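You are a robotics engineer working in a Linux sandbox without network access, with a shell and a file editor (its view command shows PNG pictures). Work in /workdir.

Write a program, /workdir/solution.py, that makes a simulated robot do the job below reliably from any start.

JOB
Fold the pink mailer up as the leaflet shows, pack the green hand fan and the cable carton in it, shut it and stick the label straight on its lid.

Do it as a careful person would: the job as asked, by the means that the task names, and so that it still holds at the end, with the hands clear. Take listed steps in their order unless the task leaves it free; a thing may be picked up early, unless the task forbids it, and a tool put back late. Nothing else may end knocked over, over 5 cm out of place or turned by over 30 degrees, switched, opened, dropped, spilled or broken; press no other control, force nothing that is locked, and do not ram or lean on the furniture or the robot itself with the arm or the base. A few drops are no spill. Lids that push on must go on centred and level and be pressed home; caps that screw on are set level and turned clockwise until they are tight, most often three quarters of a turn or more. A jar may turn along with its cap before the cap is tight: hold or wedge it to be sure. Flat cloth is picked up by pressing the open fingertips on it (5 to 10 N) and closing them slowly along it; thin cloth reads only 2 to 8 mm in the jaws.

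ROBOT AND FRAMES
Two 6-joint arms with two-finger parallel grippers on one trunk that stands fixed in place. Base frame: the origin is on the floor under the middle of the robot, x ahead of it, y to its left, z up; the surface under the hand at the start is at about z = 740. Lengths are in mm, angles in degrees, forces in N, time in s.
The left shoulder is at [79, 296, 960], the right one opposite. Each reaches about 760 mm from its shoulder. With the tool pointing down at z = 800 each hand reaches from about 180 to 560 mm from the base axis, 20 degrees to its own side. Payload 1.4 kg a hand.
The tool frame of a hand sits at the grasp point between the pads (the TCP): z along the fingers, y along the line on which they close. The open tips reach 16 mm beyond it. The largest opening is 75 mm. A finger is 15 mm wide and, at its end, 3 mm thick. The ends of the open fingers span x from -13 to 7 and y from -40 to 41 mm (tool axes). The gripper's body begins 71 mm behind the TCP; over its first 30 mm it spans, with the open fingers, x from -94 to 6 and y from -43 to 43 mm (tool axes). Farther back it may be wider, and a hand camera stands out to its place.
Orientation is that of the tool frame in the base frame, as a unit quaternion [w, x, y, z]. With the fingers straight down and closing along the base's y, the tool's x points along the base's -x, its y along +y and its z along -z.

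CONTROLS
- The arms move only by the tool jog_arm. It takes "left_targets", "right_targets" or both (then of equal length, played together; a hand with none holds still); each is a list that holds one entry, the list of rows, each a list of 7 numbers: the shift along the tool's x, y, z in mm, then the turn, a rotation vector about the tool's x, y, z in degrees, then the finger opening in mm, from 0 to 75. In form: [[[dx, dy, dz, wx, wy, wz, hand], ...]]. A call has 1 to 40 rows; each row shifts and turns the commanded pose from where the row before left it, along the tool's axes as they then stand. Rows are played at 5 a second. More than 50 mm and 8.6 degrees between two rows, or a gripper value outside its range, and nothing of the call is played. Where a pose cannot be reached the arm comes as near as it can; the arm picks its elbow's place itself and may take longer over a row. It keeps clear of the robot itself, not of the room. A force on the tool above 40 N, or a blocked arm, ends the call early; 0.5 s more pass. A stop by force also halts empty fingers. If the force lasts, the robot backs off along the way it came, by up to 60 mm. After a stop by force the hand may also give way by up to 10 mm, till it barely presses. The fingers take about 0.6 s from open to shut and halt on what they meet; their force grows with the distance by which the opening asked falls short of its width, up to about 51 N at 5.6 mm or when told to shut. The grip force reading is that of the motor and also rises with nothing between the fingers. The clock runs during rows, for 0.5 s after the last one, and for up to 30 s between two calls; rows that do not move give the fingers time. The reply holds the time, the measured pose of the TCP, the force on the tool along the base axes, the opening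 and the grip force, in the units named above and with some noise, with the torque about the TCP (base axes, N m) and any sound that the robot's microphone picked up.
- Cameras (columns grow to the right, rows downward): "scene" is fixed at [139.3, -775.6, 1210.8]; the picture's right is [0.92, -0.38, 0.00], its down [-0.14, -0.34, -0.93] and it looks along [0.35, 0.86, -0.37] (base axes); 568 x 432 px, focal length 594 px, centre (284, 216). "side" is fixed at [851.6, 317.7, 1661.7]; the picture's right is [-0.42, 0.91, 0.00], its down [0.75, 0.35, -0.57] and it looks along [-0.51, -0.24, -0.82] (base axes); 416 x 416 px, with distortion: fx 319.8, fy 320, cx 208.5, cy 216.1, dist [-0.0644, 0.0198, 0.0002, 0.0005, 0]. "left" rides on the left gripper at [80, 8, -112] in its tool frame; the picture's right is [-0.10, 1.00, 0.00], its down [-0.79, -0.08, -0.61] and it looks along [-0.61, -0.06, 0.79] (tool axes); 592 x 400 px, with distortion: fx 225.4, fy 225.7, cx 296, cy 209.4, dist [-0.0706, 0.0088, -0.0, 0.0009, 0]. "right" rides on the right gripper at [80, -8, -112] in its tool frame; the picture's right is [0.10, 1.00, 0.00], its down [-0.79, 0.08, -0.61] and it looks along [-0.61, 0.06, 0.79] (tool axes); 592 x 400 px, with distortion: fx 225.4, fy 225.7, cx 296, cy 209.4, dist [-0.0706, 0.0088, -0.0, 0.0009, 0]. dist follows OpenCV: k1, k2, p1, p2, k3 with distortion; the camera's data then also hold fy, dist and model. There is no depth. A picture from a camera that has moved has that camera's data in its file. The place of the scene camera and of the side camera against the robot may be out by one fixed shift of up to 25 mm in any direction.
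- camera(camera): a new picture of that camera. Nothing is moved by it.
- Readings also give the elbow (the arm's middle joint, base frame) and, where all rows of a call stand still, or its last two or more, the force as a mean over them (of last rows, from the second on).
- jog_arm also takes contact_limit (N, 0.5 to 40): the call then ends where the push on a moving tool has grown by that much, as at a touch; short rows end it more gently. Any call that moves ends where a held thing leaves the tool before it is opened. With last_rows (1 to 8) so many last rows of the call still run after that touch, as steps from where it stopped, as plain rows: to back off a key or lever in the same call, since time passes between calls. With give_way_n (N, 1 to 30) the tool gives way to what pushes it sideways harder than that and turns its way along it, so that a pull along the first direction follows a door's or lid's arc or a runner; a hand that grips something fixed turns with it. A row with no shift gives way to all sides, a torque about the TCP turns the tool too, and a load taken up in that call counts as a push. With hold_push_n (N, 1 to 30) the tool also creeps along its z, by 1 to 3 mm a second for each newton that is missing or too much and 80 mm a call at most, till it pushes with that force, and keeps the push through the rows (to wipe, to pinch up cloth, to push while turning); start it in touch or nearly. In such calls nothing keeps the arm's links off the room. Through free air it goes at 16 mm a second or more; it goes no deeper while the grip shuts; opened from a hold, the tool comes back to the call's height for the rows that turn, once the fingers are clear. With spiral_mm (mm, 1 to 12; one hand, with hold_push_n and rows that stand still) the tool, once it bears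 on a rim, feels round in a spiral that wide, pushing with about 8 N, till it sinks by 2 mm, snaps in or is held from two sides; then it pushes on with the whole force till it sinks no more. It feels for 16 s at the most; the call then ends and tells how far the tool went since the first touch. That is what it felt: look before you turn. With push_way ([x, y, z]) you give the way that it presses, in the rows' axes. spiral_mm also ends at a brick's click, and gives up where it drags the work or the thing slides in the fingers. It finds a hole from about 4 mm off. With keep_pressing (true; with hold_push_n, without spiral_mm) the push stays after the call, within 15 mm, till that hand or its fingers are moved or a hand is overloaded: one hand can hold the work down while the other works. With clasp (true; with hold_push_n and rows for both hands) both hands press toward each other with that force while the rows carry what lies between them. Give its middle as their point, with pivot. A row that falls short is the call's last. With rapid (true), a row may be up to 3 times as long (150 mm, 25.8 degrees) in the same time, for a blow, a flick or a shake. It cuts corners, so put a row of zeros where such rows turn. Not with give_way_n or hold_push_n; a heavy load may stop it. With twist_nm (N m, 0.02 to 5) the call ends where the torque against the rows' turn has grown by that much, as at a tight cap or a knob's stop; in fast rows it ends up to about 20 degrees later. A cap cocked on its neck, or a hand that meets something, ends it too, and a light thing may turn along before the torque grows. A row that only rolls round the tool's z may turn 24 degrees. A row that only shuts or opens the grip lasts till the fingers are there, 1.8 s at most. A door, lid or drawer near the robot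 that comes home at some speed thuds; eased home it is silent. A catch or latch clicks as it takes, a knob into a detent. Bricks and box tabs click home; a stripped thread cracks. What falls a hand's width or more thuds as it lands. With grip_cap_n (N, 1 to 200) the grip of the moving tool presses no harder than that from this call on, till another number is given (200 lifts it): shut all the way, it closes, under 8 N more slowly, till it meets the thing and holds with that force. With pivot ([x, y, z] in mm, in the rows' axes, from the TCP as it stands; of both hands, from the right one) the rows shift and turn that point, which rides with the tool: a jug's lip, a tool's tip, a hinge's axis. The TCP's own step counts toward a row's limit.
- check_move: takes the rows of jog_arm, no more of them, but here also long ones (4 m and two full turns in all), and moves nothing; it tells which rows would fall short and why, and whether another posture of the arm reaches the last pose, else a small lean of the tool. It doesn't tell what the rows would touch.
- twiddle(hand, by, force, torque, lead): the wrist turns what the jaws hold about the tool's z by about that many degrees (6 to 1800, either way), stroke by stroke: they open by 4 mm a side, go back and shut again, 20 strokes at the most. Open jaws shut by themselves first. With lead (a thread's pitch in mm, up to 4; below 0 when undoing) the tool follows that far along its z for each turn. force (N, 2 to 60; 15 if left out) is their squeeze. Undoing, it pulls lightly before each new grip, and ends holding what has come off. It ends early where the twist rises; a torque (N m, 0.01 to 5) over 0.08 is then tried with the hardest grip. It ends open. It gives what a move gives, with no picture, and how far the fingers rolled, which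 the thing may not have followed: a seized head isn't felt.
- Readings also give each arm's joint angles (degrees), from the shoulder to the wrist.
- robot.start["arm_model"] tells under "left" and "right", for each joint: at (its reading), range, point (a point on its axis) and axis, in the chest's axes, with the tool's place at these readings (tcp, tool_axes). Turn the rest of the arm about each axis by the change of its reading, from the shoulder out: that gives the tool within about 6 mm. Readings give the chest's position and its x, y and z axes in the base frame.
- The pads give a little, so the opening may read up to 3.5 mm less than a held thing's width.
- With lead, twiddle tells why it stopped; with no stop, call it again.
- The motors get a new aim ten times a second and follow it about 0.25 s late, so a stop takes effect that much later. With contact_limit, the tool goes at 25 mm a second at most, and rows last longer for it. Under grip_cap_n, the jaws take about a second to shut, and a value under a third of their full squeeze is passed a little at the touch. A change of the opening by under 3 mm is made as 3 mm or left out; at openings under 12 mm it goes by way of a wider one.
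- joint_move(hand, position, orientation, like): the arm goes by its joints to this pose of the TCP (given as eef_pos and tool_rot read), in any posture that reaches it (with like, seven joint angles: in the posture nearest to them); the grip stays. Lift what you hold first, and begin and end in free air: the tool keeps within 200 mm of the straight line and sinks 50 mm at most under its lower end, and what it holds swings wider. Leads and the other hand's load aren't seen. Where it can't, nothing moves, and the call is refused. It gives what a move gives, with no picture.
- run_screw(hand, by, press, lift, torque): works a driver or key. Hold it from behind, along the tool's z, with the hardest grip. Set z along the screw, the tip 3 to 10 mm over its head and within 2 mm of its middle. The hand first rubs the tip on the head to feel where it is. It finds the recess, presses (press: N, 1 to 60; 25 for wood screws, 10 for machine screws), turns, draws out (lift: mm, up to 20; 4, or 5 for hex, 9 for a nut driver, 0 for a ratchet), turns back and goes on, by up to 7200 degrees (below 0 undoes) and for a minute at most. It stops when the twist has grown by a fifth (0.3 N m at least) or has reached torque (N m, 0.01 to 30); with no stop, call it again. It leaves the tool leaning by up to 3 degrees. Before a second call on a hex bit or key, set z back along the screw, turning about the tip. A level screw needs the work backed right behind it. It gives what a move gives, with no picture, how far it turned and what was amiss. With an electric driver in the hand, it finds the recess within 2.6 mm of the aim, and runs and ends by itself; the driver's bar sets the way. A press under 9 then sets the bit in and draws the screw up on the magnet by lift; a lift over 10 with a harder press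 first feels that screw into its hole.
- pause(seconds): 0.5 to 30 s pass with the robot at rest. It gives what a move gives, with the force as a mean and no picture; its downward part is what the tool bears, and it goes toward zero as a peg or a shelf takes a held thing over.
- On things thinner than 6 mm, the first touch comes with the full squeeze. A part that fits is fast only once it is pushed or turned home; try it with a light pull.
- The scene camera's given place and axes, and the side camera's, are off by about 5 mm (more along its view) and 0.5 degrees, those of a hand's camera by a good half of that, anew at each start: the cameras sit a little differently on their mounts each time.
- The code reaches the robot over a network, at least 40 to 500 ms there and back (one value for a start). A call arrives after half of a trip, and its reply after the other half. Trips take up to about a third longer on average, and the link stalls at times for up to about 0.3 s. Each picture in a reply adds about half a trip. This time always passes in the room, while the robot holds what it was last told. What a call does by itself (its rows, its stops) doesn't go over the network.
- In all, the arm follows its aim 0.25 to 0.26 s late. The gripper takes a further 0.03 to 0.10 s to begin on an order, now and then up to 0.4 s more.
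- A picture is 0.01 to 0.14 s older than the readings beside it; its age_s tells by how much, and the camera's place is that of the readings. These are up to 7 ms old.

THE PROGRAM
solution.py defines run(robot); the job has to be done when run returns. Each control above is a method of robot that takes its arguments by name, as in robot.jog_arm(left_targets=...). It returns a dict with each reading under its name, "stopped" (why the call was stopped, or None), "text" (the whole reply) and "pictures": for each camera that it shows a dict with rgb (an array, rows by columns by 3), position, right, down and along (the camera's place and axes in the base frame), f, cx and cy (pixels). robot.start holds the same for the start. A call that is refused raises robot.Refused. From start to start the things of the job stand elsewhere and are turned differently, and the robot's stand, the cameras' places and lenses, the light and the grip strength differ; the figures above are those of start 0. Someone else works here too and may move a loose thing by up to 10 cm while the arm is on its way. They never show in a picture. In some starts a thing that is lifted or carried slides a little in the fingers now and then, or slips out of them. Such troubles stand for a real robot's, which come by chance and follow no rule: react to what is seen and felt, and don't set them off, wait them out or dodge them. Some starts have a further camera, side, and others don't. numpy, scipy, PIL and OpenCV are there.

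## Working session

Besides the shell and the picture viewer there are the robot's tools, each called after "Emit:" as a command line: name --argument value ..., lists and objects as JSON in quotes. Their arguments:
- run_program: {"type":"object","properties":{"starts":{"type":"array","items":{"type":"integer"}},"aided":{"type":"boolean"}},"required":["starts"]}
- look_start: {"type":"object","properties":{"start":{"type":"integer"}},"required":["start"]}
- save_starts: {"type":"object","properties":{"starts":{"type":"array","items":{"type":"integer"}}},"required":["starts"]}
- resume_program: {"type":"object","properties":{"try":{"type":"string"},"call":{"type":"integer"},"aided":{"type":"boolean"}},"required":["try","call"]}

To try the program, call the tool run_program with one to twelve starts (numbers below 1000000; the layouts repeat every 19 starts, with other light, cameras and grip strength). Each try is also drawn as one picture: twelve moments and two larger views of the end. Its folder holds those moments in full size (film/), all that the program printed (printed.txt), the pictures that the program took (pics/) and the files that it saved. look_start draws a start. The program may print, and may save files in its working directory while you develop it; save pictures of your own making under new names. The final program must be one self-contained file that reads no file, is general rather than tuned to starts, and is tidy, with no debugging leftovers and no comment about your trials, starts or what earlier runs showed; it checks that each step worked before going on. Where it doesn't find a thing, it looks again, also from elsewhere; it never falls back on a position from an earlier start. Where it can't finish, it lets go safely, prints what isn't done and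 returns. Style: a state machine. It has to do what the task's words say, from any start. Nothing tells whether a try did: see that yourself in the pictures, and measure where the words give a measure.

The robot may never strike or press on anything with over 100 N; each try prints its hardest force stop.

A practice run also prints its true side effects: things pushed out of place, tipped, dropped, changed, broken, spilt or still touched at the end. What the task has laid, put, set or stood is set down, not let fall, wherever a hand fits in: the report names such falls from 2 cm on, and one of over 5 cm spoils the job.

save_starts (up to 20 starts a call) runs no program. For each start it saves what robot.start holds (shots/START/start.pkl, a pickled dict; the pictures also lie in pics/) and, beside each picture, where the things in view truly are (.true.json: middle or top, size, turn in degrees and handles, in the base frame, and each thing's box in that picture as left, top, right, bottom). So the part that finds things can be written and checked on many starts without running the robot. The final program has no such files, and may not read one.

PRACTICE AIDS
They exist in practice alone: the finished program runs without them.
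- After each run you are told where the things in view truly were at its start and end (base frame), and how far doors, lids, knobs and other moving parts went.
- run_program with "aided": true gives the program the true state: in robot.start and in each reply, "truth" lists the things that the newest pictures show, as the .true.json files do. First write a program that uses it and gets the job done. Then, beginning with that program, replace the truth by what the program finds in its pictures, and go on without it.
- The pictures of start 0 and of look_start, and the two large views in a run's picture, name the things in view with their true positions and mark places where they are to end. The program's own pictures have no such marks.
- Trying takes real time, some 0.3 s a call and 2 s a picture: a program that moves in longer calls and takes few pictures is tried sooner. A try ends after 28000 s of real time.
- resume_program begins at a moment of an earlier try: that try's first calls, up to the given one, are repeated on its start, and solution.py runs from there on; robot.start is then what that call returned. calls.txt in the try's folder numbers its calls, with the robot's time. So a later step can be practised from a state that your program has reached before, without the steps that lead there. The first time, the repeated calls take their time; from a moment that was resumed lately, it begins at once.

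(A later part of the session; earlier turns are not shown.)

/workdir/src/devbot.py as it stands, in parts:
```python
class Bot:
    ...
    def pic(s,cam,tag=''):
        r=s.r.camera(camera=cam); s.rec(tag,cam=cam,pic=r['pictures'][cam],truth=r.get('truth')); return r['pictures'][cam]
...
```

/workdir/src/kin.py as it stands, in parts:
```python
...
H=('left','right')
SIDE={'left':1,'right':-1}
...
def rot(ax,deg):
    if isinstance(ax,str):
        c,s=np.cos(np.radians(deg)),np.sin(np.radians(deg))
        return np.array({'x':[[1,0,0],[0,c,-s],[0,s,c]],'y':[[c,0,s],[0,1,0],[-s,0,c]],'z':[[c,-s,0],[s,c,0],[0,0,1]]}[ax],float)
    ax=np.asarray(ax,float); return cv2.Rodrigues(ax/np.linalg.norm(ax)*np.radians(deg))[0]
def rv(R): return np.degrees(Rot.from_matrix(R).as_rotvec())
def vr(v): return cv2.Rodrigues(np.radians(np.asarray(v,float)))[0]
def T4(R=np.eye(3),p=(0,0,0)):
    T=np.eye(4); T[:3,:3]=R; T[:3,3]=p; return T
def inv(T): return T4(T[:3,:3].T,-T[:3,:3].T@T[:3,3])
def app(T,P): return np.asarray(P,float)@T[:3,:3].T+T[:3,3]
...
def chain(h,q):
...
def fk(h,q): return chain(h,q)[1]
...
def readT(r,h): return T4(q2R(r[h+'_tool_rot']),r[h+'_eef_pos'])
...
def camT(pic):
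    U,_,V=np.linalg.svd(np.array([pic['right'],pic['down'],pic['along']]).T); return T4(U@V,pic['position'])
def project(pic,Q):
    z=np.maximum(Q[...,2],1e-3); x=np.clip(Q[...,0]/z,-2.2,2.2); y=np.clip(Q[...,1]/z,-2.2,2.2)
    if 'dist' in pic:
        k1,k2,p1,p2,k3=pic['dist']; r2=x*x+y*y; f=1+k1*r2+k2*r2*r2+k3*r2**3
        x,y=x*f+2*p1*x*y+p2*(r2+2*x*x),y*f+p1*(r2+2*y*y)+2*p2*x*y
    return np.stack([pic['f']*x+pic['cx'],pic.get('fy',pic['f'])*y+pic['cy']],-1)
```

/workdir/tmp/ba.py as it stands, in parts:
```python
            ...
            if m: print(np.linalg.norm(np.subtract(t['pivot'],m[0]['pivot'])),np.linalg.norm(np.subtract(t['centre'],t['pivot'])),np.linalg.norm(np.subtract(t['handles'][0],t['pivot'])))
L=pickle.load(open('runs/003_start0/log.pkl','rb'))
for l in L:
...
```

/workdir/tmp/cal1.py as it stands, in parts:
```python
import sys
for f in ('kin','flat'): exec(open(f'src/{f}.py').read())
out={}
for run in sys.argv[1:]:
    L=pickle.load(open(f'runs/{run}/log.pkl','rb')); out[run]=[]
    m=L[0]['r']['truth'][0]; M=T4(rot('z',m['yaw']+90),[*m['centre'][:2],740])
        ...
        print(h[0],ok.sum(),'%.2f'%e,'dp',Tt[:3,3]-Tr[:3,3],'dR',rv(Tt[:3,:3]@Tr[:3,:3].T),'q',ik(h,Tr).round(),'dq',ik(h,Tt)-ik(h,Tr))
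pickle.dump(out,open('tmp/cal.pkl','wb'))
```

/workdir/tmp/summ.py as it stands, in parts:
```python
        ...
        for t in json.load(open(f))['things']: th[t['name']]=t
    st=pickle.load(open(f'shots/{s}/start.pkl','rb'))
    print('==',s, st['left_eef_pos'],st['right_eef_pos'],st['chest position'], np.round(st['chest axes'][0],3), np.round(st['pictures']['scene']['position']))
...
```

```bash
cd /workdir; cat > tmp/cal2.py <<'E'
import sys
for f in ('kin','flat'): exec(open(f'src/{f}.py').read())
np.set_printoptions(precision=2)
D=pickle.load(open('tmp/cal.pkl','rb'))
def gtorque(h,q):
    ch,T=chain(h,q); ms=[0,1.2,1.0,.45,.35,.9]
    com=[ch[0][0],ch[1][0]+ch[1][2]@[0,0,130],ch[2][0]+ch[2][2]@[-50,0,120],ch[3][0]+ch[3][2]@[0,0,55],ch[4][0]+ch[4][2]@[0,0,5],ch[5][0]+ch[5][2]@[5,0,70]]
    return np.array([sum(np.cross(com[k]-ch[j][0],[0,0,-9.81e-3*ms[k]])@ch[j][1] for k in range(j,6)) for j in range(6)])
for run,obs in D.items():
    obs=[o for o in obs if o['e']<.35 and o['ok'].sum()>100]
    for o in obs: o['g']=gtorque(o['h'],o['q']); o['mount']=inv(o['Tr'])@camT(o['pic'])
    mount={h:[o for o in obs if o['h']==h][0]['mount'] for h in H}
    for h in H:
        Ms=np.array([o['mount'] for o in obs if o['h']==h]); U,_,V=np.linalg.svd(Ms.mean(0)[:3,:3]); mount[h]=T4(U@V,Ms.mean(0)[:3,3]); print(h,mount[h][:3].ravel(),Ms[:,:3,3].std(0))
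    for mode in ('off','off+sag','off+sag+err','off+sag+err+intr'):
        def pred(x,o):
            a=x[3:].reshape(2,-1)[H.index(o['h'])]
            q=o['q']+a[:6]
            if 'sag' in mode: q=q+a[12:18]*o['g']
            if 'err' in mode: q=q+a[18:24]*np.tanh((o['qc']-o['q'])/.1)
            Tt=fk(o['h'],q); C=Tt@mount[o['h']]@T4(vr(a[6:9]),a[9:12]); M=o['M']@T4(rot('z',x[2]),[x[0],x[1],0])
            return inv(C)@M,a
        def res(x):
            r=[]
            for o in obs:
                CM,a=pred(x,o); pic=o['pic']
                if 'intr' in mode: pic=dict(pic,f=pic['f']*(1+a[24]/100),fy=pic['fy']*(1+a[24]/100),cx=pic['cx']+a[25],cy=pic['cy']+a[26])
                r.append((((project(pic,app(CM,FP[o['ok']][::3]))-o['tgt'][o['ok']][::3])*o['nn'][o['ok']][::3]).sum(1)))
            return np.r_[np.concatenate(r),x*.3]
        S=least_squares(res,np.zeros(3+2*27),loss='soft_l1',f_scale=.5); x=S.x
        e=[]
        for o in obs:
            CM,a=pred(x,o); tip=app(inv(mount[o['h']]),[0,0,16]); e.append(app(inv(CM),tip)-app(inv(o['CM']),tip))
        e=np.array(e); print(run,mode,'px',np.median(np.abs(S.fun)).round(2),'tip rms',np.sqrt((e**2).mean(0)),'max',np.abs(e).max(0),'M',x[:3])
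        for a in x[3:].reshape(2,-1): print('    off',a[:6],'cam',a[6:12],*(['sag',a[12:18]] if 'sag' in mode else []),*(['bl',a[18:24]] if 'err' in mode else []),*(['in',a[24:]] if 'intr' in mode else []))
E
time python3 tmp/cal2.py
```

```text
left [  -0.1    -0.79   -0.61   79.74    1.     -0.08   -0.06    7.77   -0.     -0.61    0.79 -111.33] [0.43 0.4  0.22]
right [   0.1    -0.79   -0.61   79.88    1.      0.08    0.06   -8.04    0.     -0.61    0.79 -110.76] [0.41 0.46 0.25]
004_start1 off px 0.58 tip rms [1.03 1.59 0.84] max [2.74 3.95 1.74] M [ 0.3  -0.56 -0.49]
    off [ 1.2   0.43 -0.26 -0.55  2.7   0.22] cam [-0.08 -0.33  0.37 -0.35  0.5  -3.28]
    off [-0.15  0.1   0.46 -0.8   0.67  1.07] cam [-0.24  0.73 -0.82  0.95  4.08  5.41]
004_start1 off+sag px 0.52 tip rms [0.82 1.59 0.84] max [2.26 3.89 1.96] M [-1.06 -1.22 -0.57]
    off [ 1.37 -0.77  0.17 -0.35  2.7   0.18] cam [-0.06 -0.31  0.25 -0.3  -1.4  -0.69] sag [ 0.    0.06 -0.04  0.46  0.68  1.22]
    off [-0.13 -1.49  0.18 -0.69  0.64  1.04] cam [-0.2   0.67 -0.7   0.88  2.38  7.79] sag [-0.    0.08  0.16  0.53  0.61  6.97]
004_start1 off+sag+err px 0.47 tip rms [0.77 1.54 0.78] max [2.03 3.9  1.73] M [-1.21 -1.79 -0.59]
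    off [ 1.45 -0.65  0.15 -0.37  2.7   0.26] cam [-0.07 -0.3   0.27 -0.36 -1.52 -0.96] sag [-0.    0.06 -0.06  0.5   0.76  0.03] bl [-0.1  -0.04  0.02  0.01  0.05 -0.02]
    off [-0.18 -1.65  0.67 -0.67  0.64  0.98] cam [-0.21  0.65 -0.67  0.84  2.21  7.97] sag [0.   0.08 0.09 0.59 0.89 7.98] bl [-0.02 -0.01 -0.06 -0.09  0.02 -0.05]
004_start1 off+sag+err+intr px 0.47 tip rms [1.39 1.9  1.82] max [3.71 4.83 4.1 ] M [-1.28 -1.7  -0.6 ]
    off [ 1.45 -0.73  0.2  -0.35  2.69  0.31] cam [-0.06 -0.37  0.32 -0.42 -1.72 -1.13] sag [ 0.    0.06 -0.06  0.52  0.8   0.14] bl [-0.1  -0.04  0.02  0.01  0.05 -0.03] in [ 0.12 -0.32 -0.14]
    off [-0.17 -1.62  0.56 -0.81  0.65  0.64] cam [ 0.19  0.24 -0.36  0.44  2.37  9.57] sag [-0.    0.08  0.13  0.58  0.91  6.56] bl [-0.03 -0.02 -0.05 -0.08  0.01 -0.05] in [-0.59 -1.87 -1.79]
left [  -0.1    -0.79   -0.61   80.18    1.     -0.08   -0.06    7.82   -0.     -0.61    0.79 -111.53] [0.48 0.3  0.23]
right [   0.1    -0.79   -0.61   80.26    1.      0.08    0.06   -7.79    0.     -0.61    0.79 -111.07] [0.31 0.41 0.21]
004_start2 off px 0.8 tip rms [1.89 2.06 1.26] max [4.39 5.68 3.07] M [-15.21  -0.88  -0.13]
    off [ 1.46  1.28 -0.12  2.6   3.99 -0.83] cam [-0.13 -0.18  0.05  0.21 -1.55 -4.03]
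    off [-0.76  0.5   0.31  3.74 -0.31  2.7 ] cam [-0.25 -0.09 -0.07  0.79 -2.45 -2.53]
004_start2 off+sag px 0.59 tip rms [1.47 1.83 1.07] max [3.53 4.49 2.6 ] M [-17.14   0.15  -0.1 ]
    off [ 1.43 -0.9  -0.42  2.68  3.79 -0.73] cam [ 0.07 -0.12  0.2   0.15 -3.28 -0.11] sag [0.   0.1  0.22 0.79 0.86 5.48]
    off [-0.6  -1.79  0.44  4.31 -0.4   2.86] cam [-0.02 -0.03 -0.14  0.79 -5.16  3.48] sag [ 0.    0.11  0.03  0.98  1.42 -1.3 ]
004_start2 off+sag+err px 0.59 tip rms [1.51 1.8  1.14] max [3.86 4.35 3.91] M [-17.57   0.28  -0.1 ]
    off [ 1.45 -1.28 -0.12  2.86  3.76 -0.69] cam [ 0.01 -0.1   0.22  0.15 -3.89  0.62] sag [0.   0.12 0.16 0.84 0.89 7.37] bl [-0.06 -0.11 -0.09 -0.06 -0.08 -0.01]
    off [-0.55 -1.83  0.44  4.28 -0.4   2.88] cam [-0.02 -0.04 -0.12  0.77 -5.09  3.47] sag [ 0.    0.11  0.04  0.99  1.41 -1.21] bl [-0.03  0.01 -0.02 -0.01 -0.07 -0.01]
004_start2 off+sag+err+intr px 0.57 tip rms [1.86 1.9  1.82] max [3.88 4.13 3.51] M [-17.35   0.13  -0.1 ]
    off [ 1.44 -1.21 -0.22  2.87  3.76 -0.76] cam [-0.16 -0.01  0.18  0.2  -3.29 -0.2 ] sag [-0.    0.12  0.16  0.81  0.74  7.17] bl [-0.07 -0.12 -0.09 -0.06 -0.08 -0.01] in [0.23 0.41 1.11]
    off [-0.57 -1.71  0.44  4.16 -0.38  2.55] cam [ 0.22 -0.35  0.14  0.53 -5.01  4.5 ] sag [ 0.    0.1   0.06  0.94  1.29 -1.1 ] bl [-0.04  0.   -0.03 -0.02 -0.06 -0.02] in [-0.43 -1.32 -1.21]
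real	1m38.171s
user	1m51.593s
sys	0m0.284s
```

```bash
cd /workdir; cat > tmp/cal3.py <<'E'
import sys
for f in ('kin','flat'): exec(open(f'src/{f}.py').read())
np.set_printoptions(precision=2)
D=pickle.load(open('tmp/cal.pkl','rb'))
def gtorque(h,q):
    ch,T=chain(h,q); ms=[0,1.2,1.0,.45,.35,.9]
    com=[ch[0][0],ch[1][0]+ch[1][2]@[0,0,130],ch[2][0]+ch[2][2]@[-50,0,120],ch[3][0]+ch[3][2]@[0,0,55],ch[4][0]+ch[4][2]@[0,0,5],ch[5][0]+ch[5][2]@[5,0,70]]
    return np.array([sum(np.cross(com[k]-ch[j][0],[0,0,-9.81e-3*ms[k]])@ch[j][1] for k in range(j,6)) for j in range(6)])
def tw(ax,pt,P): return np.r_[ax,np.cross(ax,P-pt)*np.pi/180]
def feats(o):
    h=o['h'];q=o['q'];ch,T=chain(h,q);P=o['Tr'][:3,3];F={}; C=camT(o['pic'])
    J=[tw(a,p,P) for p,a,_ in ch]; g=gtorque(h,q)
    F['off']=J
    F['cam']=[tw(C[:3,k],C[:3,3],P) for k in range(3)]+[np.r_[0,0,0,T[:3,k]] for k in range(3)]
    F['basep']=[np.r_[0,0,0,np.eye(3)[k]] for k in range(3)]
    F['baser']=[tw(np.eye(3)[k],ch[0][0],P) for k in range(2)]
    F['sag']=[J[k]*g[k] for k in (1,2,3,4)]
    F['gain']=[J[k]*(q[k]-[30,40,80,60,90,0][k])/57 for k in range(6)]
    F['len']=[np.r_[0,0,0,ch[k][2][:,2]] for k in (1,2,3)]+[np.r_[0,0,0,ch[0][2][:,0]],np.r_[0,0,0,ch[0][2][:,1]]]
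    F['bl']=[J[k]*np.tanh((o['qc']-q)[k]/.1) for k in range(6)]
    F['blg']=[J[k]*np.tanh(g[k]/.05) for k in (3,4,5)]
    F['sin']=[J[k]*f(np.radians(2*q[k])) for k in range(6) for f in (np.sin,np.cos)]
    F['twist']=[tw(ch[k][2][:,j],ch[k][0],P) for k,j in ((1,0),(2,0),(2,2),(3,2),(4,1))]
    return F
for run,obs in D.items():
  for h in H:
    ob=[o for o in obs if o['e']<.35 and o['ok'].sum()>150 and o['h']==h]
    y=np.array([np.r_[rv(o['Tt'][:3,:3]@o['Tr'][:3,:3].T),o['Tt'][:3,3]-o['Tr'][:3,3]] for o in ob]); Fs=[feats(o) for o in ob]
    W=np.array([4,4,4,1,1,1.])
    for keys in (['off','cam'],['off','cam','basep'],['off','cam','basep','baser'],['off','cam','basep','baser','sag'],['off','cam','basep','baser','sag','bl'],['off','cam','basep','baser','sag','len'],['off','cam','basep','baser','sag','gain'],['off','cam','basep','baser','sag','twist'],['off','cam','basep','baser','sag','sin']):
        A=np.array([np.array(sum((F[k] for k in keys),[])).T for F in Fs]); n=A.shape[2]
        def sol(I):
            B=(A[I]*W[:,None]).reshape(-1,n); return np.linalg.solve(B.T@B+np.eye(n)*.01,B.T@(y[I]*W).ravel())
        x=sol(np.arange(len(ob))); loo=np.array([y[i]-A[i]@sol(np.delete(np.arange(len(ob)),i)) for i in range(len(ob))])
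        print(run,h[0],len(ob),keys[2:],'loo',np.sqrt((loo**2).mean(0)))
        if keys[-1]=='sag': print('      ',x)
E
time python3 tmp/cal3.py
```

```text
004_start1 l 26 [] loo [0.23 0.24 0.18 0.87 1.16 1.15]
004_start1 l 26 ['basep'] loo [0.18 0.14 0.15 0.59 1.24 0.96]
004_start1 l 26 ['basep', 'baser'] loo [0.18 0.11 0.14 0.59 1.14 0.53]
004_start1 l 26 ['basep', 'baser', 'sag'] loo [0.14 0.08 0.14 0.59 0.96 0.49]
       [ 0.73  0.1  -0.13 -0.56  2.41  0.08 -0.14 -0.18  0.15  1.86 -0.62  0.14 -3.08 -2.94  1.47 -0.12 -0.8   0.05  0.05  0.4   1.25]
004_start1 l 26 ['basep', 'baser', 'sag', 'bl'] loo [0.14 0.09 0.11 0.45 0.78 0.46]
004_start1 l 26 ['basep', 'baser', 'sag', 'len'] loo [0.14 0.08 0.14 0.6  0.9  0.52]
004_start1 l 26 ['basep', 'baser', 'sag', 'gain'] loo [0.15 0.08 0.14 0.6  0.91 0.53]
004_start1 l 26 ['basep', 'baser', 'sag', 'twist'] loo [0.14 0.08 0.16 0.63 0.98 0.48]
004_start1 l 26 ['basep', 'baser', 'sag', 'sin'] loo [0.14 0.08 0.14 0.67 1.04 0.54]
004_start1 r 24 [] loo [0.16 0.21 0.18 1.01 1.53 1.01]
004_start1 r 24 ['basep'] loo [0.16 0.19 0.18 1.05 1.64 0.86]
004_start1 r 24 ['basep', 'baser'] loo [0.17 0.17 0.13 0.84 1.49 0.49]
004_start1 r 24 ['basep', 'baser', 'sag'] loo [0.14 0.13 0.14 0.67 1.42 0.55]
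       [ 0.25  0.12 -0.54 -0.32  0.38  1.33 -0.06  0.89 -0.98 -7.7   0.33  5.08 -1.02 -0.57 -0.49 -0.09 -0.98  0.03  0.14  0.51  0.97]
004_start1 r 24 ['basep', 'baser', 'sag', 'bl'] loo [0.15 0.13 0.14 0.68 1.42 0.61]
004_start1 r 24 ['basep', 'baser', 'sag', 'len'] loo [0.12 0.14 0.13 0.83 1.11 0.54]
004_start1 r 24 ['basep', 'baser', 'sag', 'gain'] loo [0.13 0.14 0.15 0.75 1.26 0.58]
004_start1 r 24 ['basep', 'baser', 'sag', 'twist'] loo [0.14 0.14 0.16 0.71 1.38 0.56]
004_start1 r 24 ['basep', 'baser', 'sag', 'sin'] loo [0.15 0.14 0.17 0.74 1.31 0.62]
004_start2 l 26 [] loo [0.27 0.31 0.24 2.08 3.85 2.19]
004_start2 l 26 ['basep'] loo [0.25 0.34 0.23 1.28 2.48 1.94]
004_start2 l 26 ['basep', 'baser'] loo [0.24 0.2  0.16 1.1  1.74 0.6 ]
004_start2 l 26 ['basep', 'baser', 'sag'] loo [0.19 0.15 0.16 0.92 1.58 0.63]
       [ 1.44  0.41 -0.35  2.96  3.07 -0.49 -0.01 -0.29  0.26  2.84  1.9   0.68 14.1  -1.77 -1.9   0.69 -1.39  0.03  0.13  0.82  1.04]
004_start2 l 26 ['basep', 'baser', 'sag', 'bl'] loo [0.21 0.16 0.15 0.93 1.62 0.67]
004_start2 l 26 ['basep', 'baser', 'sag', 'len'] loo [0.18 0.15 0.16 0.97 1.15 0.63]
004_start2 l 26 ['basep', 'baser', 'sag', 'gain'] loo [0.19 0.14 0.19 0.88 1.24 0.62]
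004_start2 l 26 ['basep', 'baser', 'sag', 'twist'] loo [0.21 0.14 0.2  0.96 1.59 0.65]
004_start2 l 26 ['basep', 'baser', 'sag', 'sin'] loo [0.21 0.14 0.18 0.89 1.47 0.59]
004_start2 r 26 [] loo [0.31 0.43 0.27 2.37 3.47 1.59]
004_start2 r 26 ['basep'] loo [0.17 0.19 0.15 1.02 1.6  0.78]
004_start2 r 26 ['basep', 'baser'] loo [0.21 0.18 0.16 0.87 1.41 0.72]
004_start2 r 26 ['basep', 'baser', 'sag'] loo [0.18 0.16 0.14 0.54 1.22 0.55]
       [-0.18 -0.47 -0.18  4.51 -0.56  1.51 -0.06 -1.04  1.16  1.67  3.98  3.   17.08 -2.54 -3.06  0.1  -0.72  0.05  0.07  0.74  1.11]
004_start2 r 26 ['basep', 'baser', 'sag', 'bl'] loo [0.18 0.14 0.12 0.51 1.21 0.58]
004_start2 r 26 ['basep', 'baser', 'sag', 'len'] loo [0.15 0.14 0.14 0.52 0.97 0.51]
004_start2 r 26 ['basep', 'baser', 'sag', 'gain'] loo [0.17 0.14 0.15 0.47 1.01 0.59]
004_start2 r 26 ['basep', 'baser', 'sag', 'twist'] loo [0.18 0.16 0.13 0.59 1.2  0.61]
004_start2 r 26 ['basep', 'baser', 'sag', 'sin'] loo [0.17 0.12 0.15 0.49 1.06 0.58]
real	0m1.006s
user	0m0.918s
sys	0m0.138s
```

```bash
cd /workdir; python3 - <<'E'
import pickle,cv2,numpy as np
exec(open('src/kin.py').read())
L=pickle.load(open('runs/004_start2/log.pkl','rb'))
P=[l for l in L if 'cam' in l and l['cam']=='left']
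ims=[]
for l in [P[10],P[-3],P[-2],P[-1]]:
    pic=l['pic']; w=l['r']['left_width']
    im=(255*(pic['rgb']/255.)**.5).astype(np.uint8)[150:400,130:470]; im=cv2.resize(im,None,fx=3,fy=3,interpolation=cv2.INTER_CUBIC)
    CT=inv(camT(pic))@readT(l['r'],'left')
    for s in (1,-1):
        for p in ([0,s*w/2,0],[0,s*w/2,16],[7,s*w/2,16],[-13,s*w/2,16],[6,s*w/2,-71],[-94,s*w/2,-71]):
            u=(project(pic,app(CT,p))-[130,150]+.5)*3; cv2.circle(im,tuple(np.int32(u)),2,(255,255,0),-1)
    ims.append(im)
cv2.imwrite('tmp/a.png',np.vstack([np.hstack(ims[:2]),np.hstack(ims[2:])])[...,::-1])
E
```

```text
(no output)
```

View /workdir/tmp/a.png

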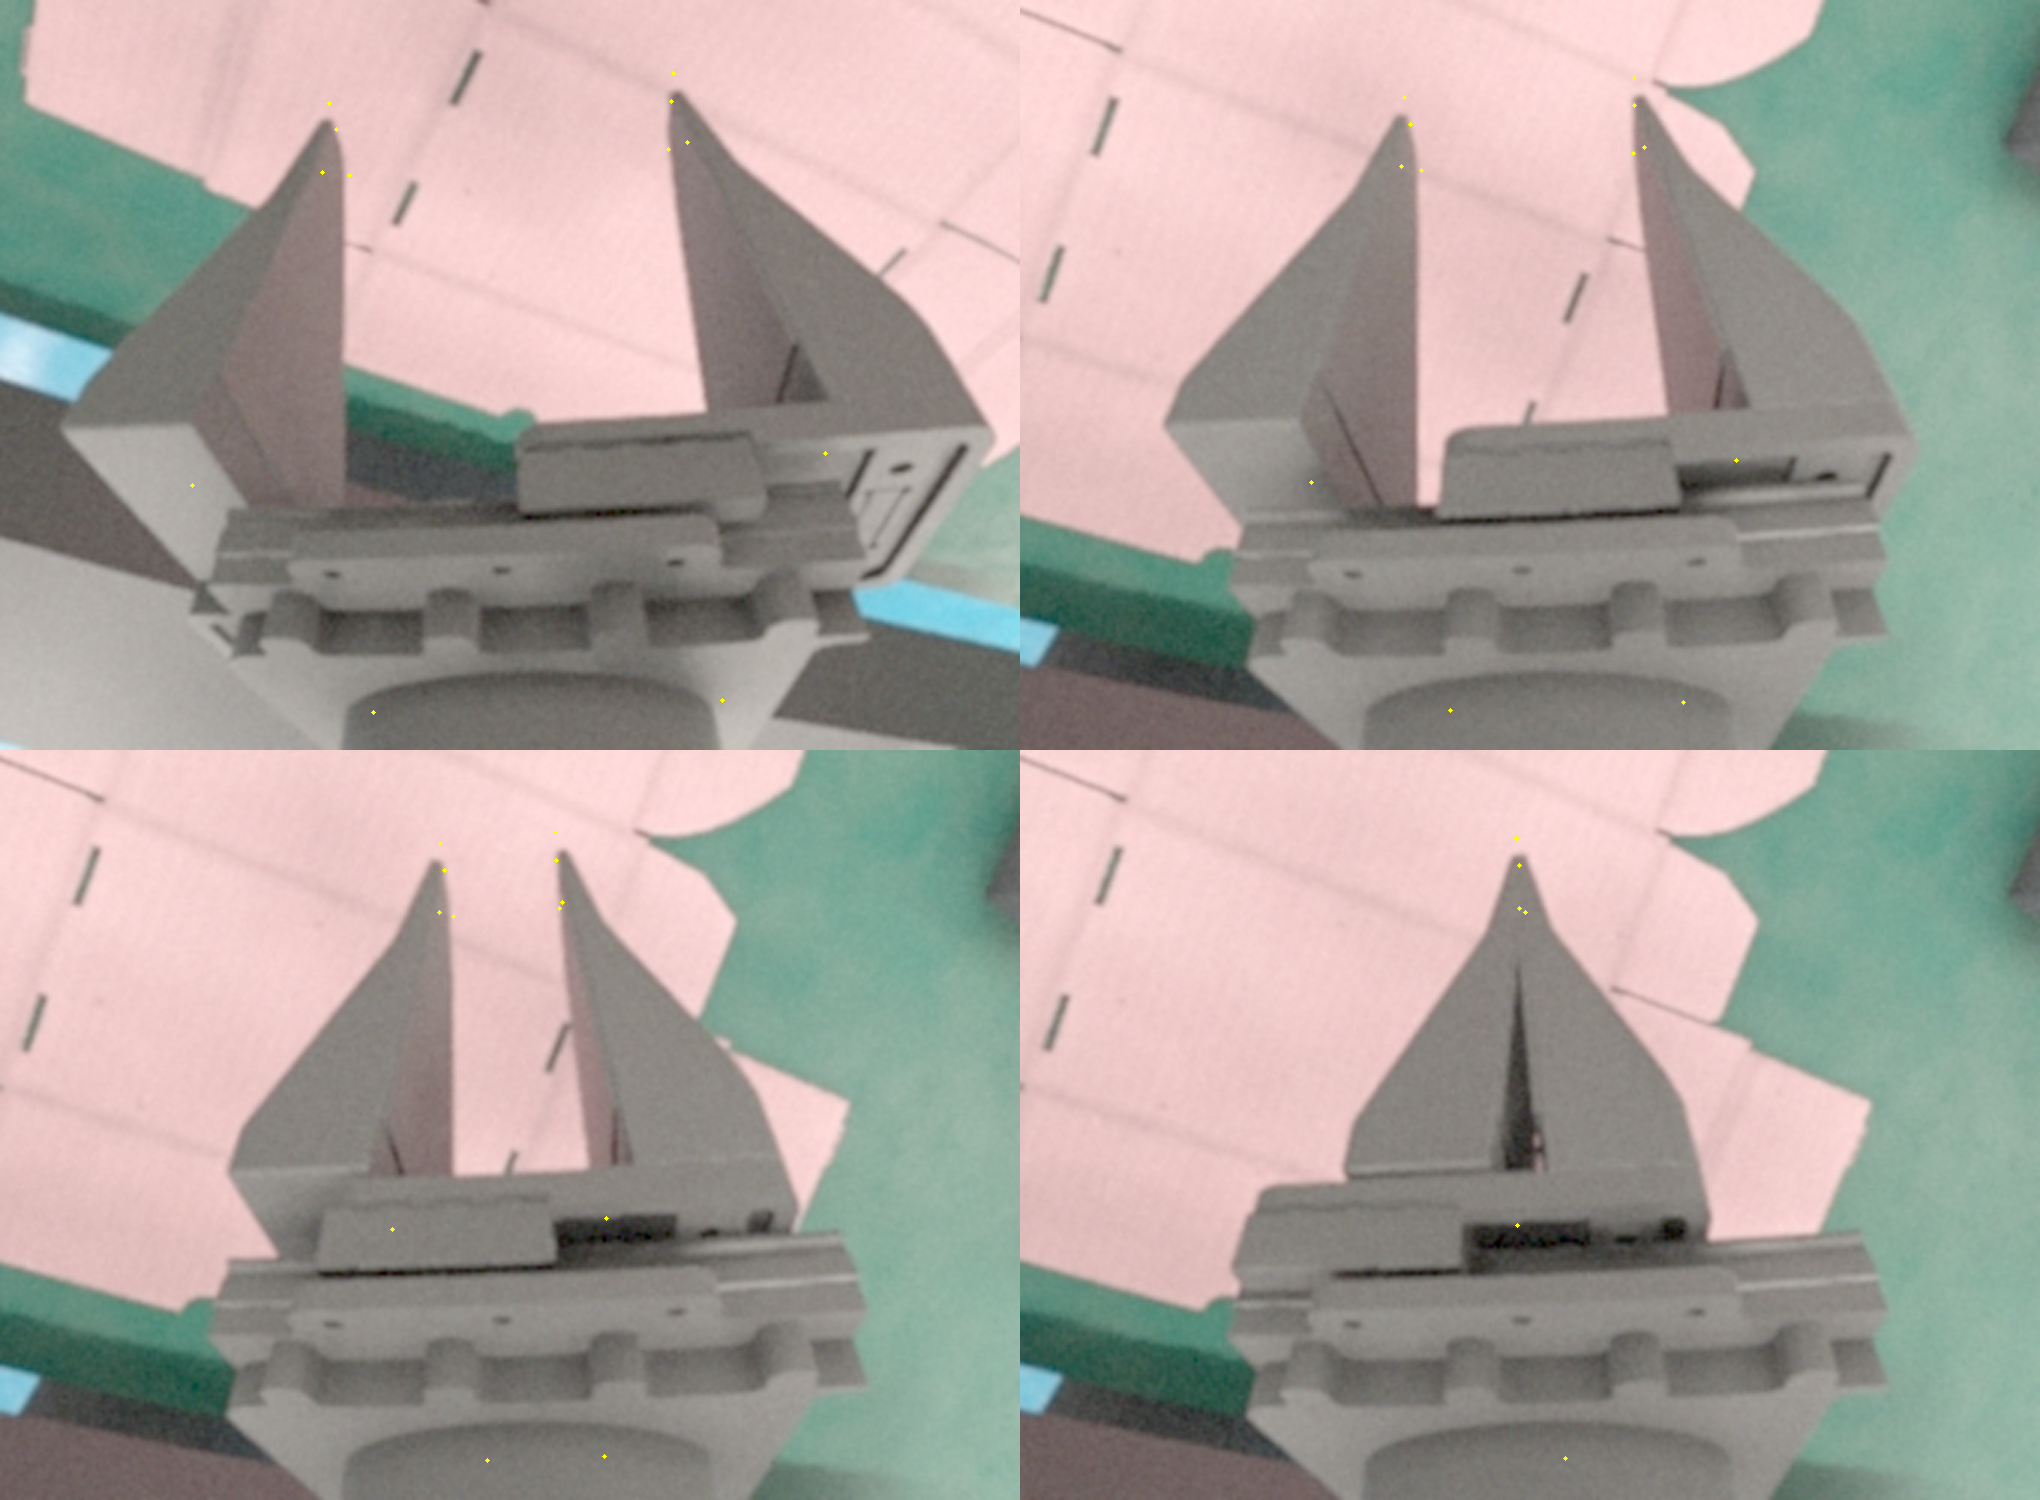

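```bash
cd /workdir; cat > tmp/fing.py <<'E'
import sys,glob
for f in ('kin','flat'): exec(open(f'src/{f}.py').read())
np.set_printoptions(precision=2)
def mount(h):
    s=SIDE[h]; a=np.array([-80,-8*s,112-8.]); 
    return None
pics=[]
for s in range(19):
    S=pickle.load(open(f'shots/{s}/start.pkl','rb'))
    for h in H: pics.append((s,h,S['pictures'][h],S[h+'_width'],inv(readT(S,h))@camT(S['pictures'][h])))
for s,run in ((0,'003_start0'),(1,'004_start1'),(2,'004_start2')):
    L=[l for l in pickle.load(open(f'runs/{run}/log.pkl','rb')) if l.get('cam') in H]
    for k,l in enumerate(L):
        if l['tag']=='fing' or k%5==0: pics.append((s,l['cam'],l['pic'],l['r'][l['cam']+'_width'],inv(readT(l['r'],l['cam']))@camT(l['pic'])))
MT={}
for h in H:
    A=np.mean([p[4] for p in pics if p[1]==h],0); U,_,V=np.linalg.svd(A[:3,:3]); MT[h]=T4(U@V,A[:3,3]); print(h,rv(U@V),A[:3,3], np.std([p[4][:3,3] for p in pics if p[1]==h],0),(U@V).round(4).tolist())
    MT[h][:3,3]=[80,8*SIDE[h],-112]
print([ (round(p[2]['f']),p[2]['cx'],p[2]['cy']) for p in pics[:38:2]])
# polyline: inner hypotenuse -> tip -> outer edge ; (x,t,z)
V0=np.array([[-50,0,-38],[-10,0,10],[2.5,0,16],[2.5,1.5,16],[6,4.5,-6],[6,16.5,-43],[6,20,-60.]])
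SEG=[(0,1,np.linspace(.35,.9,8)),(2,3,[.5]),(3,4,np.linspace(.12,.85,7)),(4,5,np.linspace(.08,.85,12)),(5,6,np.linspace(.25,.8,4))]
def pts(V,w):
    P=[];D=[]
    for s in (1,-1):
        for a,b,ts in SEG:
            for t in ts: P.append((V[a]+t*(V[b]-V[a])+[0,w/2,0])*[1,s,1]); D.append((V[b]-V[a])*[1,s,1]*s)
    D=np.array(D); return np.array(P),D/np.linalg.norm(D,axis=1)[:,None]
def edges(pic,CT,P,D,rad):
    f=pic['rgb'].astype(np.float32); g=f.mean(2)
    u=project(pic,app(CT,P)); t=project(pic,app(CT,P+D))-u; nn=t[:,::-1]*[1,-1]; nn/=np.linalg.norm(nn,axis=1)[:,None]
    ts=np.arange(-rad-2,rad+2.1,.25); q=u[:,None]+ts[None,:,None]*nn[:,None]
    v=map_coordinates(g,[q[...,1],q[...,0]],order=1)
    G=v[:,8:]-v[:,:-8]; k=G.argmax(1); I=np.arange(len(k))
    kk=np.clip(k[:,None]+np.arange(-5,6),0,G.shape[1]-1); w=np.maximum(G[I[:,None],kk]-.4*G[I,k][:,None],0)+1e-9
    off=(ts[4:-4][kk]*w).sum(1)/w.sum(1)
    return G[I,k]>30,u+off[:,None]*nn,nn
keys=sorted({(p[0],p[1]) for p in pics}); X={k:np.zeros(6) for k in keys}; V=V0.copy()
CT=lambda h,x: inv(MT[h]@T4(vr(x[:3]),x[3:]))
for it,rad in enumerate((12,8,5,3,3,2,2)):
    obs=[]
    for s,h,pic,w,_ in pics:
        P,D=pts(V,w); ok,tg,nn=edges(pic,CT(h,X[s,h]),P,D,rad)
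        if w<5: ok[:9]=0; ok[32:41]=0
        obs.append((s,h,pic,w,ok,tg,nn))
    def r1(o,V,x): return ((project(o[2],app(CT(o[1],x),pts(V,o[3])[0]))-o[5])*o[6]).sum(1)[o[4]]
    def res(z):
        Vn=V0+z[:21].reshape(7,3); xs=z[21:].reshape(-1,6)
        return np.concatenate([r1(o,Vn,xs[keys.index(o[:2])]) for o in obs]+[z[:21]/np.tile([10,10,10],7)*np.array([1,300,1]*3+[1,1,1]*4),(z[21:].reshape(-1,6)/[.3,.3,.3,3,3,3]).ravel()*.6,[(z[6]-z[9])*30,(z[8]-z[11])*30]])
    z=np.r_[(V-V0).ravel(),np.concatenate([X[k] for k in keys])]
    # sparse-free gauss-newton with grouped differences
    for _ in range(2):
        r=res(z); J=np.zeros((len(r),len(z))); own=np.concatenate([np.full(o[4].sum(),keys.index(o[:2])) for o in obs]+[np.full(21,-1),np.repeat(np.arange(len(keys)),6),[-1,-1]])
        for j in range(21): d=z.copy(); d[j]+=.01; J[:,j]=(res(d)-r)/.01
        for j in range(6):
            d=z.copy(); d[21+j::6]+=.01; c=(res(d)-r)/.01; m=own>=0; J[np.nonzero(m)[0],21+6*own[m]+j]=c[m]
        w=1/(1+(r/(rad/4))**2); w[-(len(z)+2):]=1
        z=z-np.linalg.solve(J.T@(J*w[:,None]),J.T@(r*w))
    V=V0+z[:21].reshape(7,3); X={k:z[21+6*i:27+6*i] for i,k in enumerate(keys)}
    print(rad,np.median(np.abs(r[:-(len(z)+2)])))
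print(V); A=np.array(list(X.values())); print(A.mean(0),A.std(0)); 
for k in keys[:6]: print(k,X[k])
E
time python3 tmp/fing.py
```

```text
left [-28.44 -31.34  91.8 ] [  80.      7.78 -111.42] [0.33 0.42 0.16] [[-0.0979, -0.7872, -0.6089], [0.9952, -0.0777, -0.0596], [-0.0004, -0.6118, 0.791]]
right [-30.56 -27.73  81.12] [  79.98   -7.81 -110.86] [0.43 0.42 0.23] [[0.0971, -0.7871, -0.6092], [0.9953, 0.0768, 0.0593], [0.0001, -0.6121, 0.7908]]
[(225, 296.0, 209.4), (225, 296.0, 209.4), (225, 296.0, 209.4), (225, 296.0, 209.4), (225, 296.0, 209.4), (225, 296.0, 209.4), (225, 296.0, 209.4), (225, 296.0, 209.4), (225, 296.0, 209.4), (225, 296.0, 209.4), (225, 296.0, 209.4), (225, 296.0, 209.4), (225, 296.0, 209.4), (225, 296.0, 209.4), (225, 296.0, 209.4), (225, 296.0, 209.4), (225, 296.0, 209.4), (225, 296.0, 209.4), (225, 296.0, 209.4)]
12 0.40479374678796354
8 0.21106139186896056
5 0.14445306515740008
3 0.10962655647351549
3 0.12489784920398965
2 0.11093886255948926
2 0.11447060669459566
[[-45.1    0.01 -41.18]
 [-10.3    0.01  10.13]
 [  6.79  -0.    13.21]
 [  6.79   2.25  13.21]
 [  7.17   6.65 -13.71]
 [  7.78  23.1  -54.99]
 [  8.74  22.4  -60.98]]
[-0.    0.03 -0.   -0.07 -0.02  0.23] [0.08 0.13 0.12 1.36 1.55 3.07]
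(0, 'left') [-0.07 -0.03 -0.14  1.32 -0.21 -4.62]
(0, 'right') [ 0.07  0.23 -0.04 -0.53 -1.68 -4.47]
(1, 'left') [-0.02 -0.27  0.08 -1.25 -0.75 -2.01]
(1, 'right') [-0.09  0.62 -0.14  0.92  3.05  7.61]
(2, 'left') [ 0.05 -0.03 -0.07 -0.47 -2.07 -3.11]
(2, 'right') [-0.02  0.15 -0.15  0.33 -2.19 -0.95]
real	0m27.528s
user	0m28.659s
sys	0m0.287s
```

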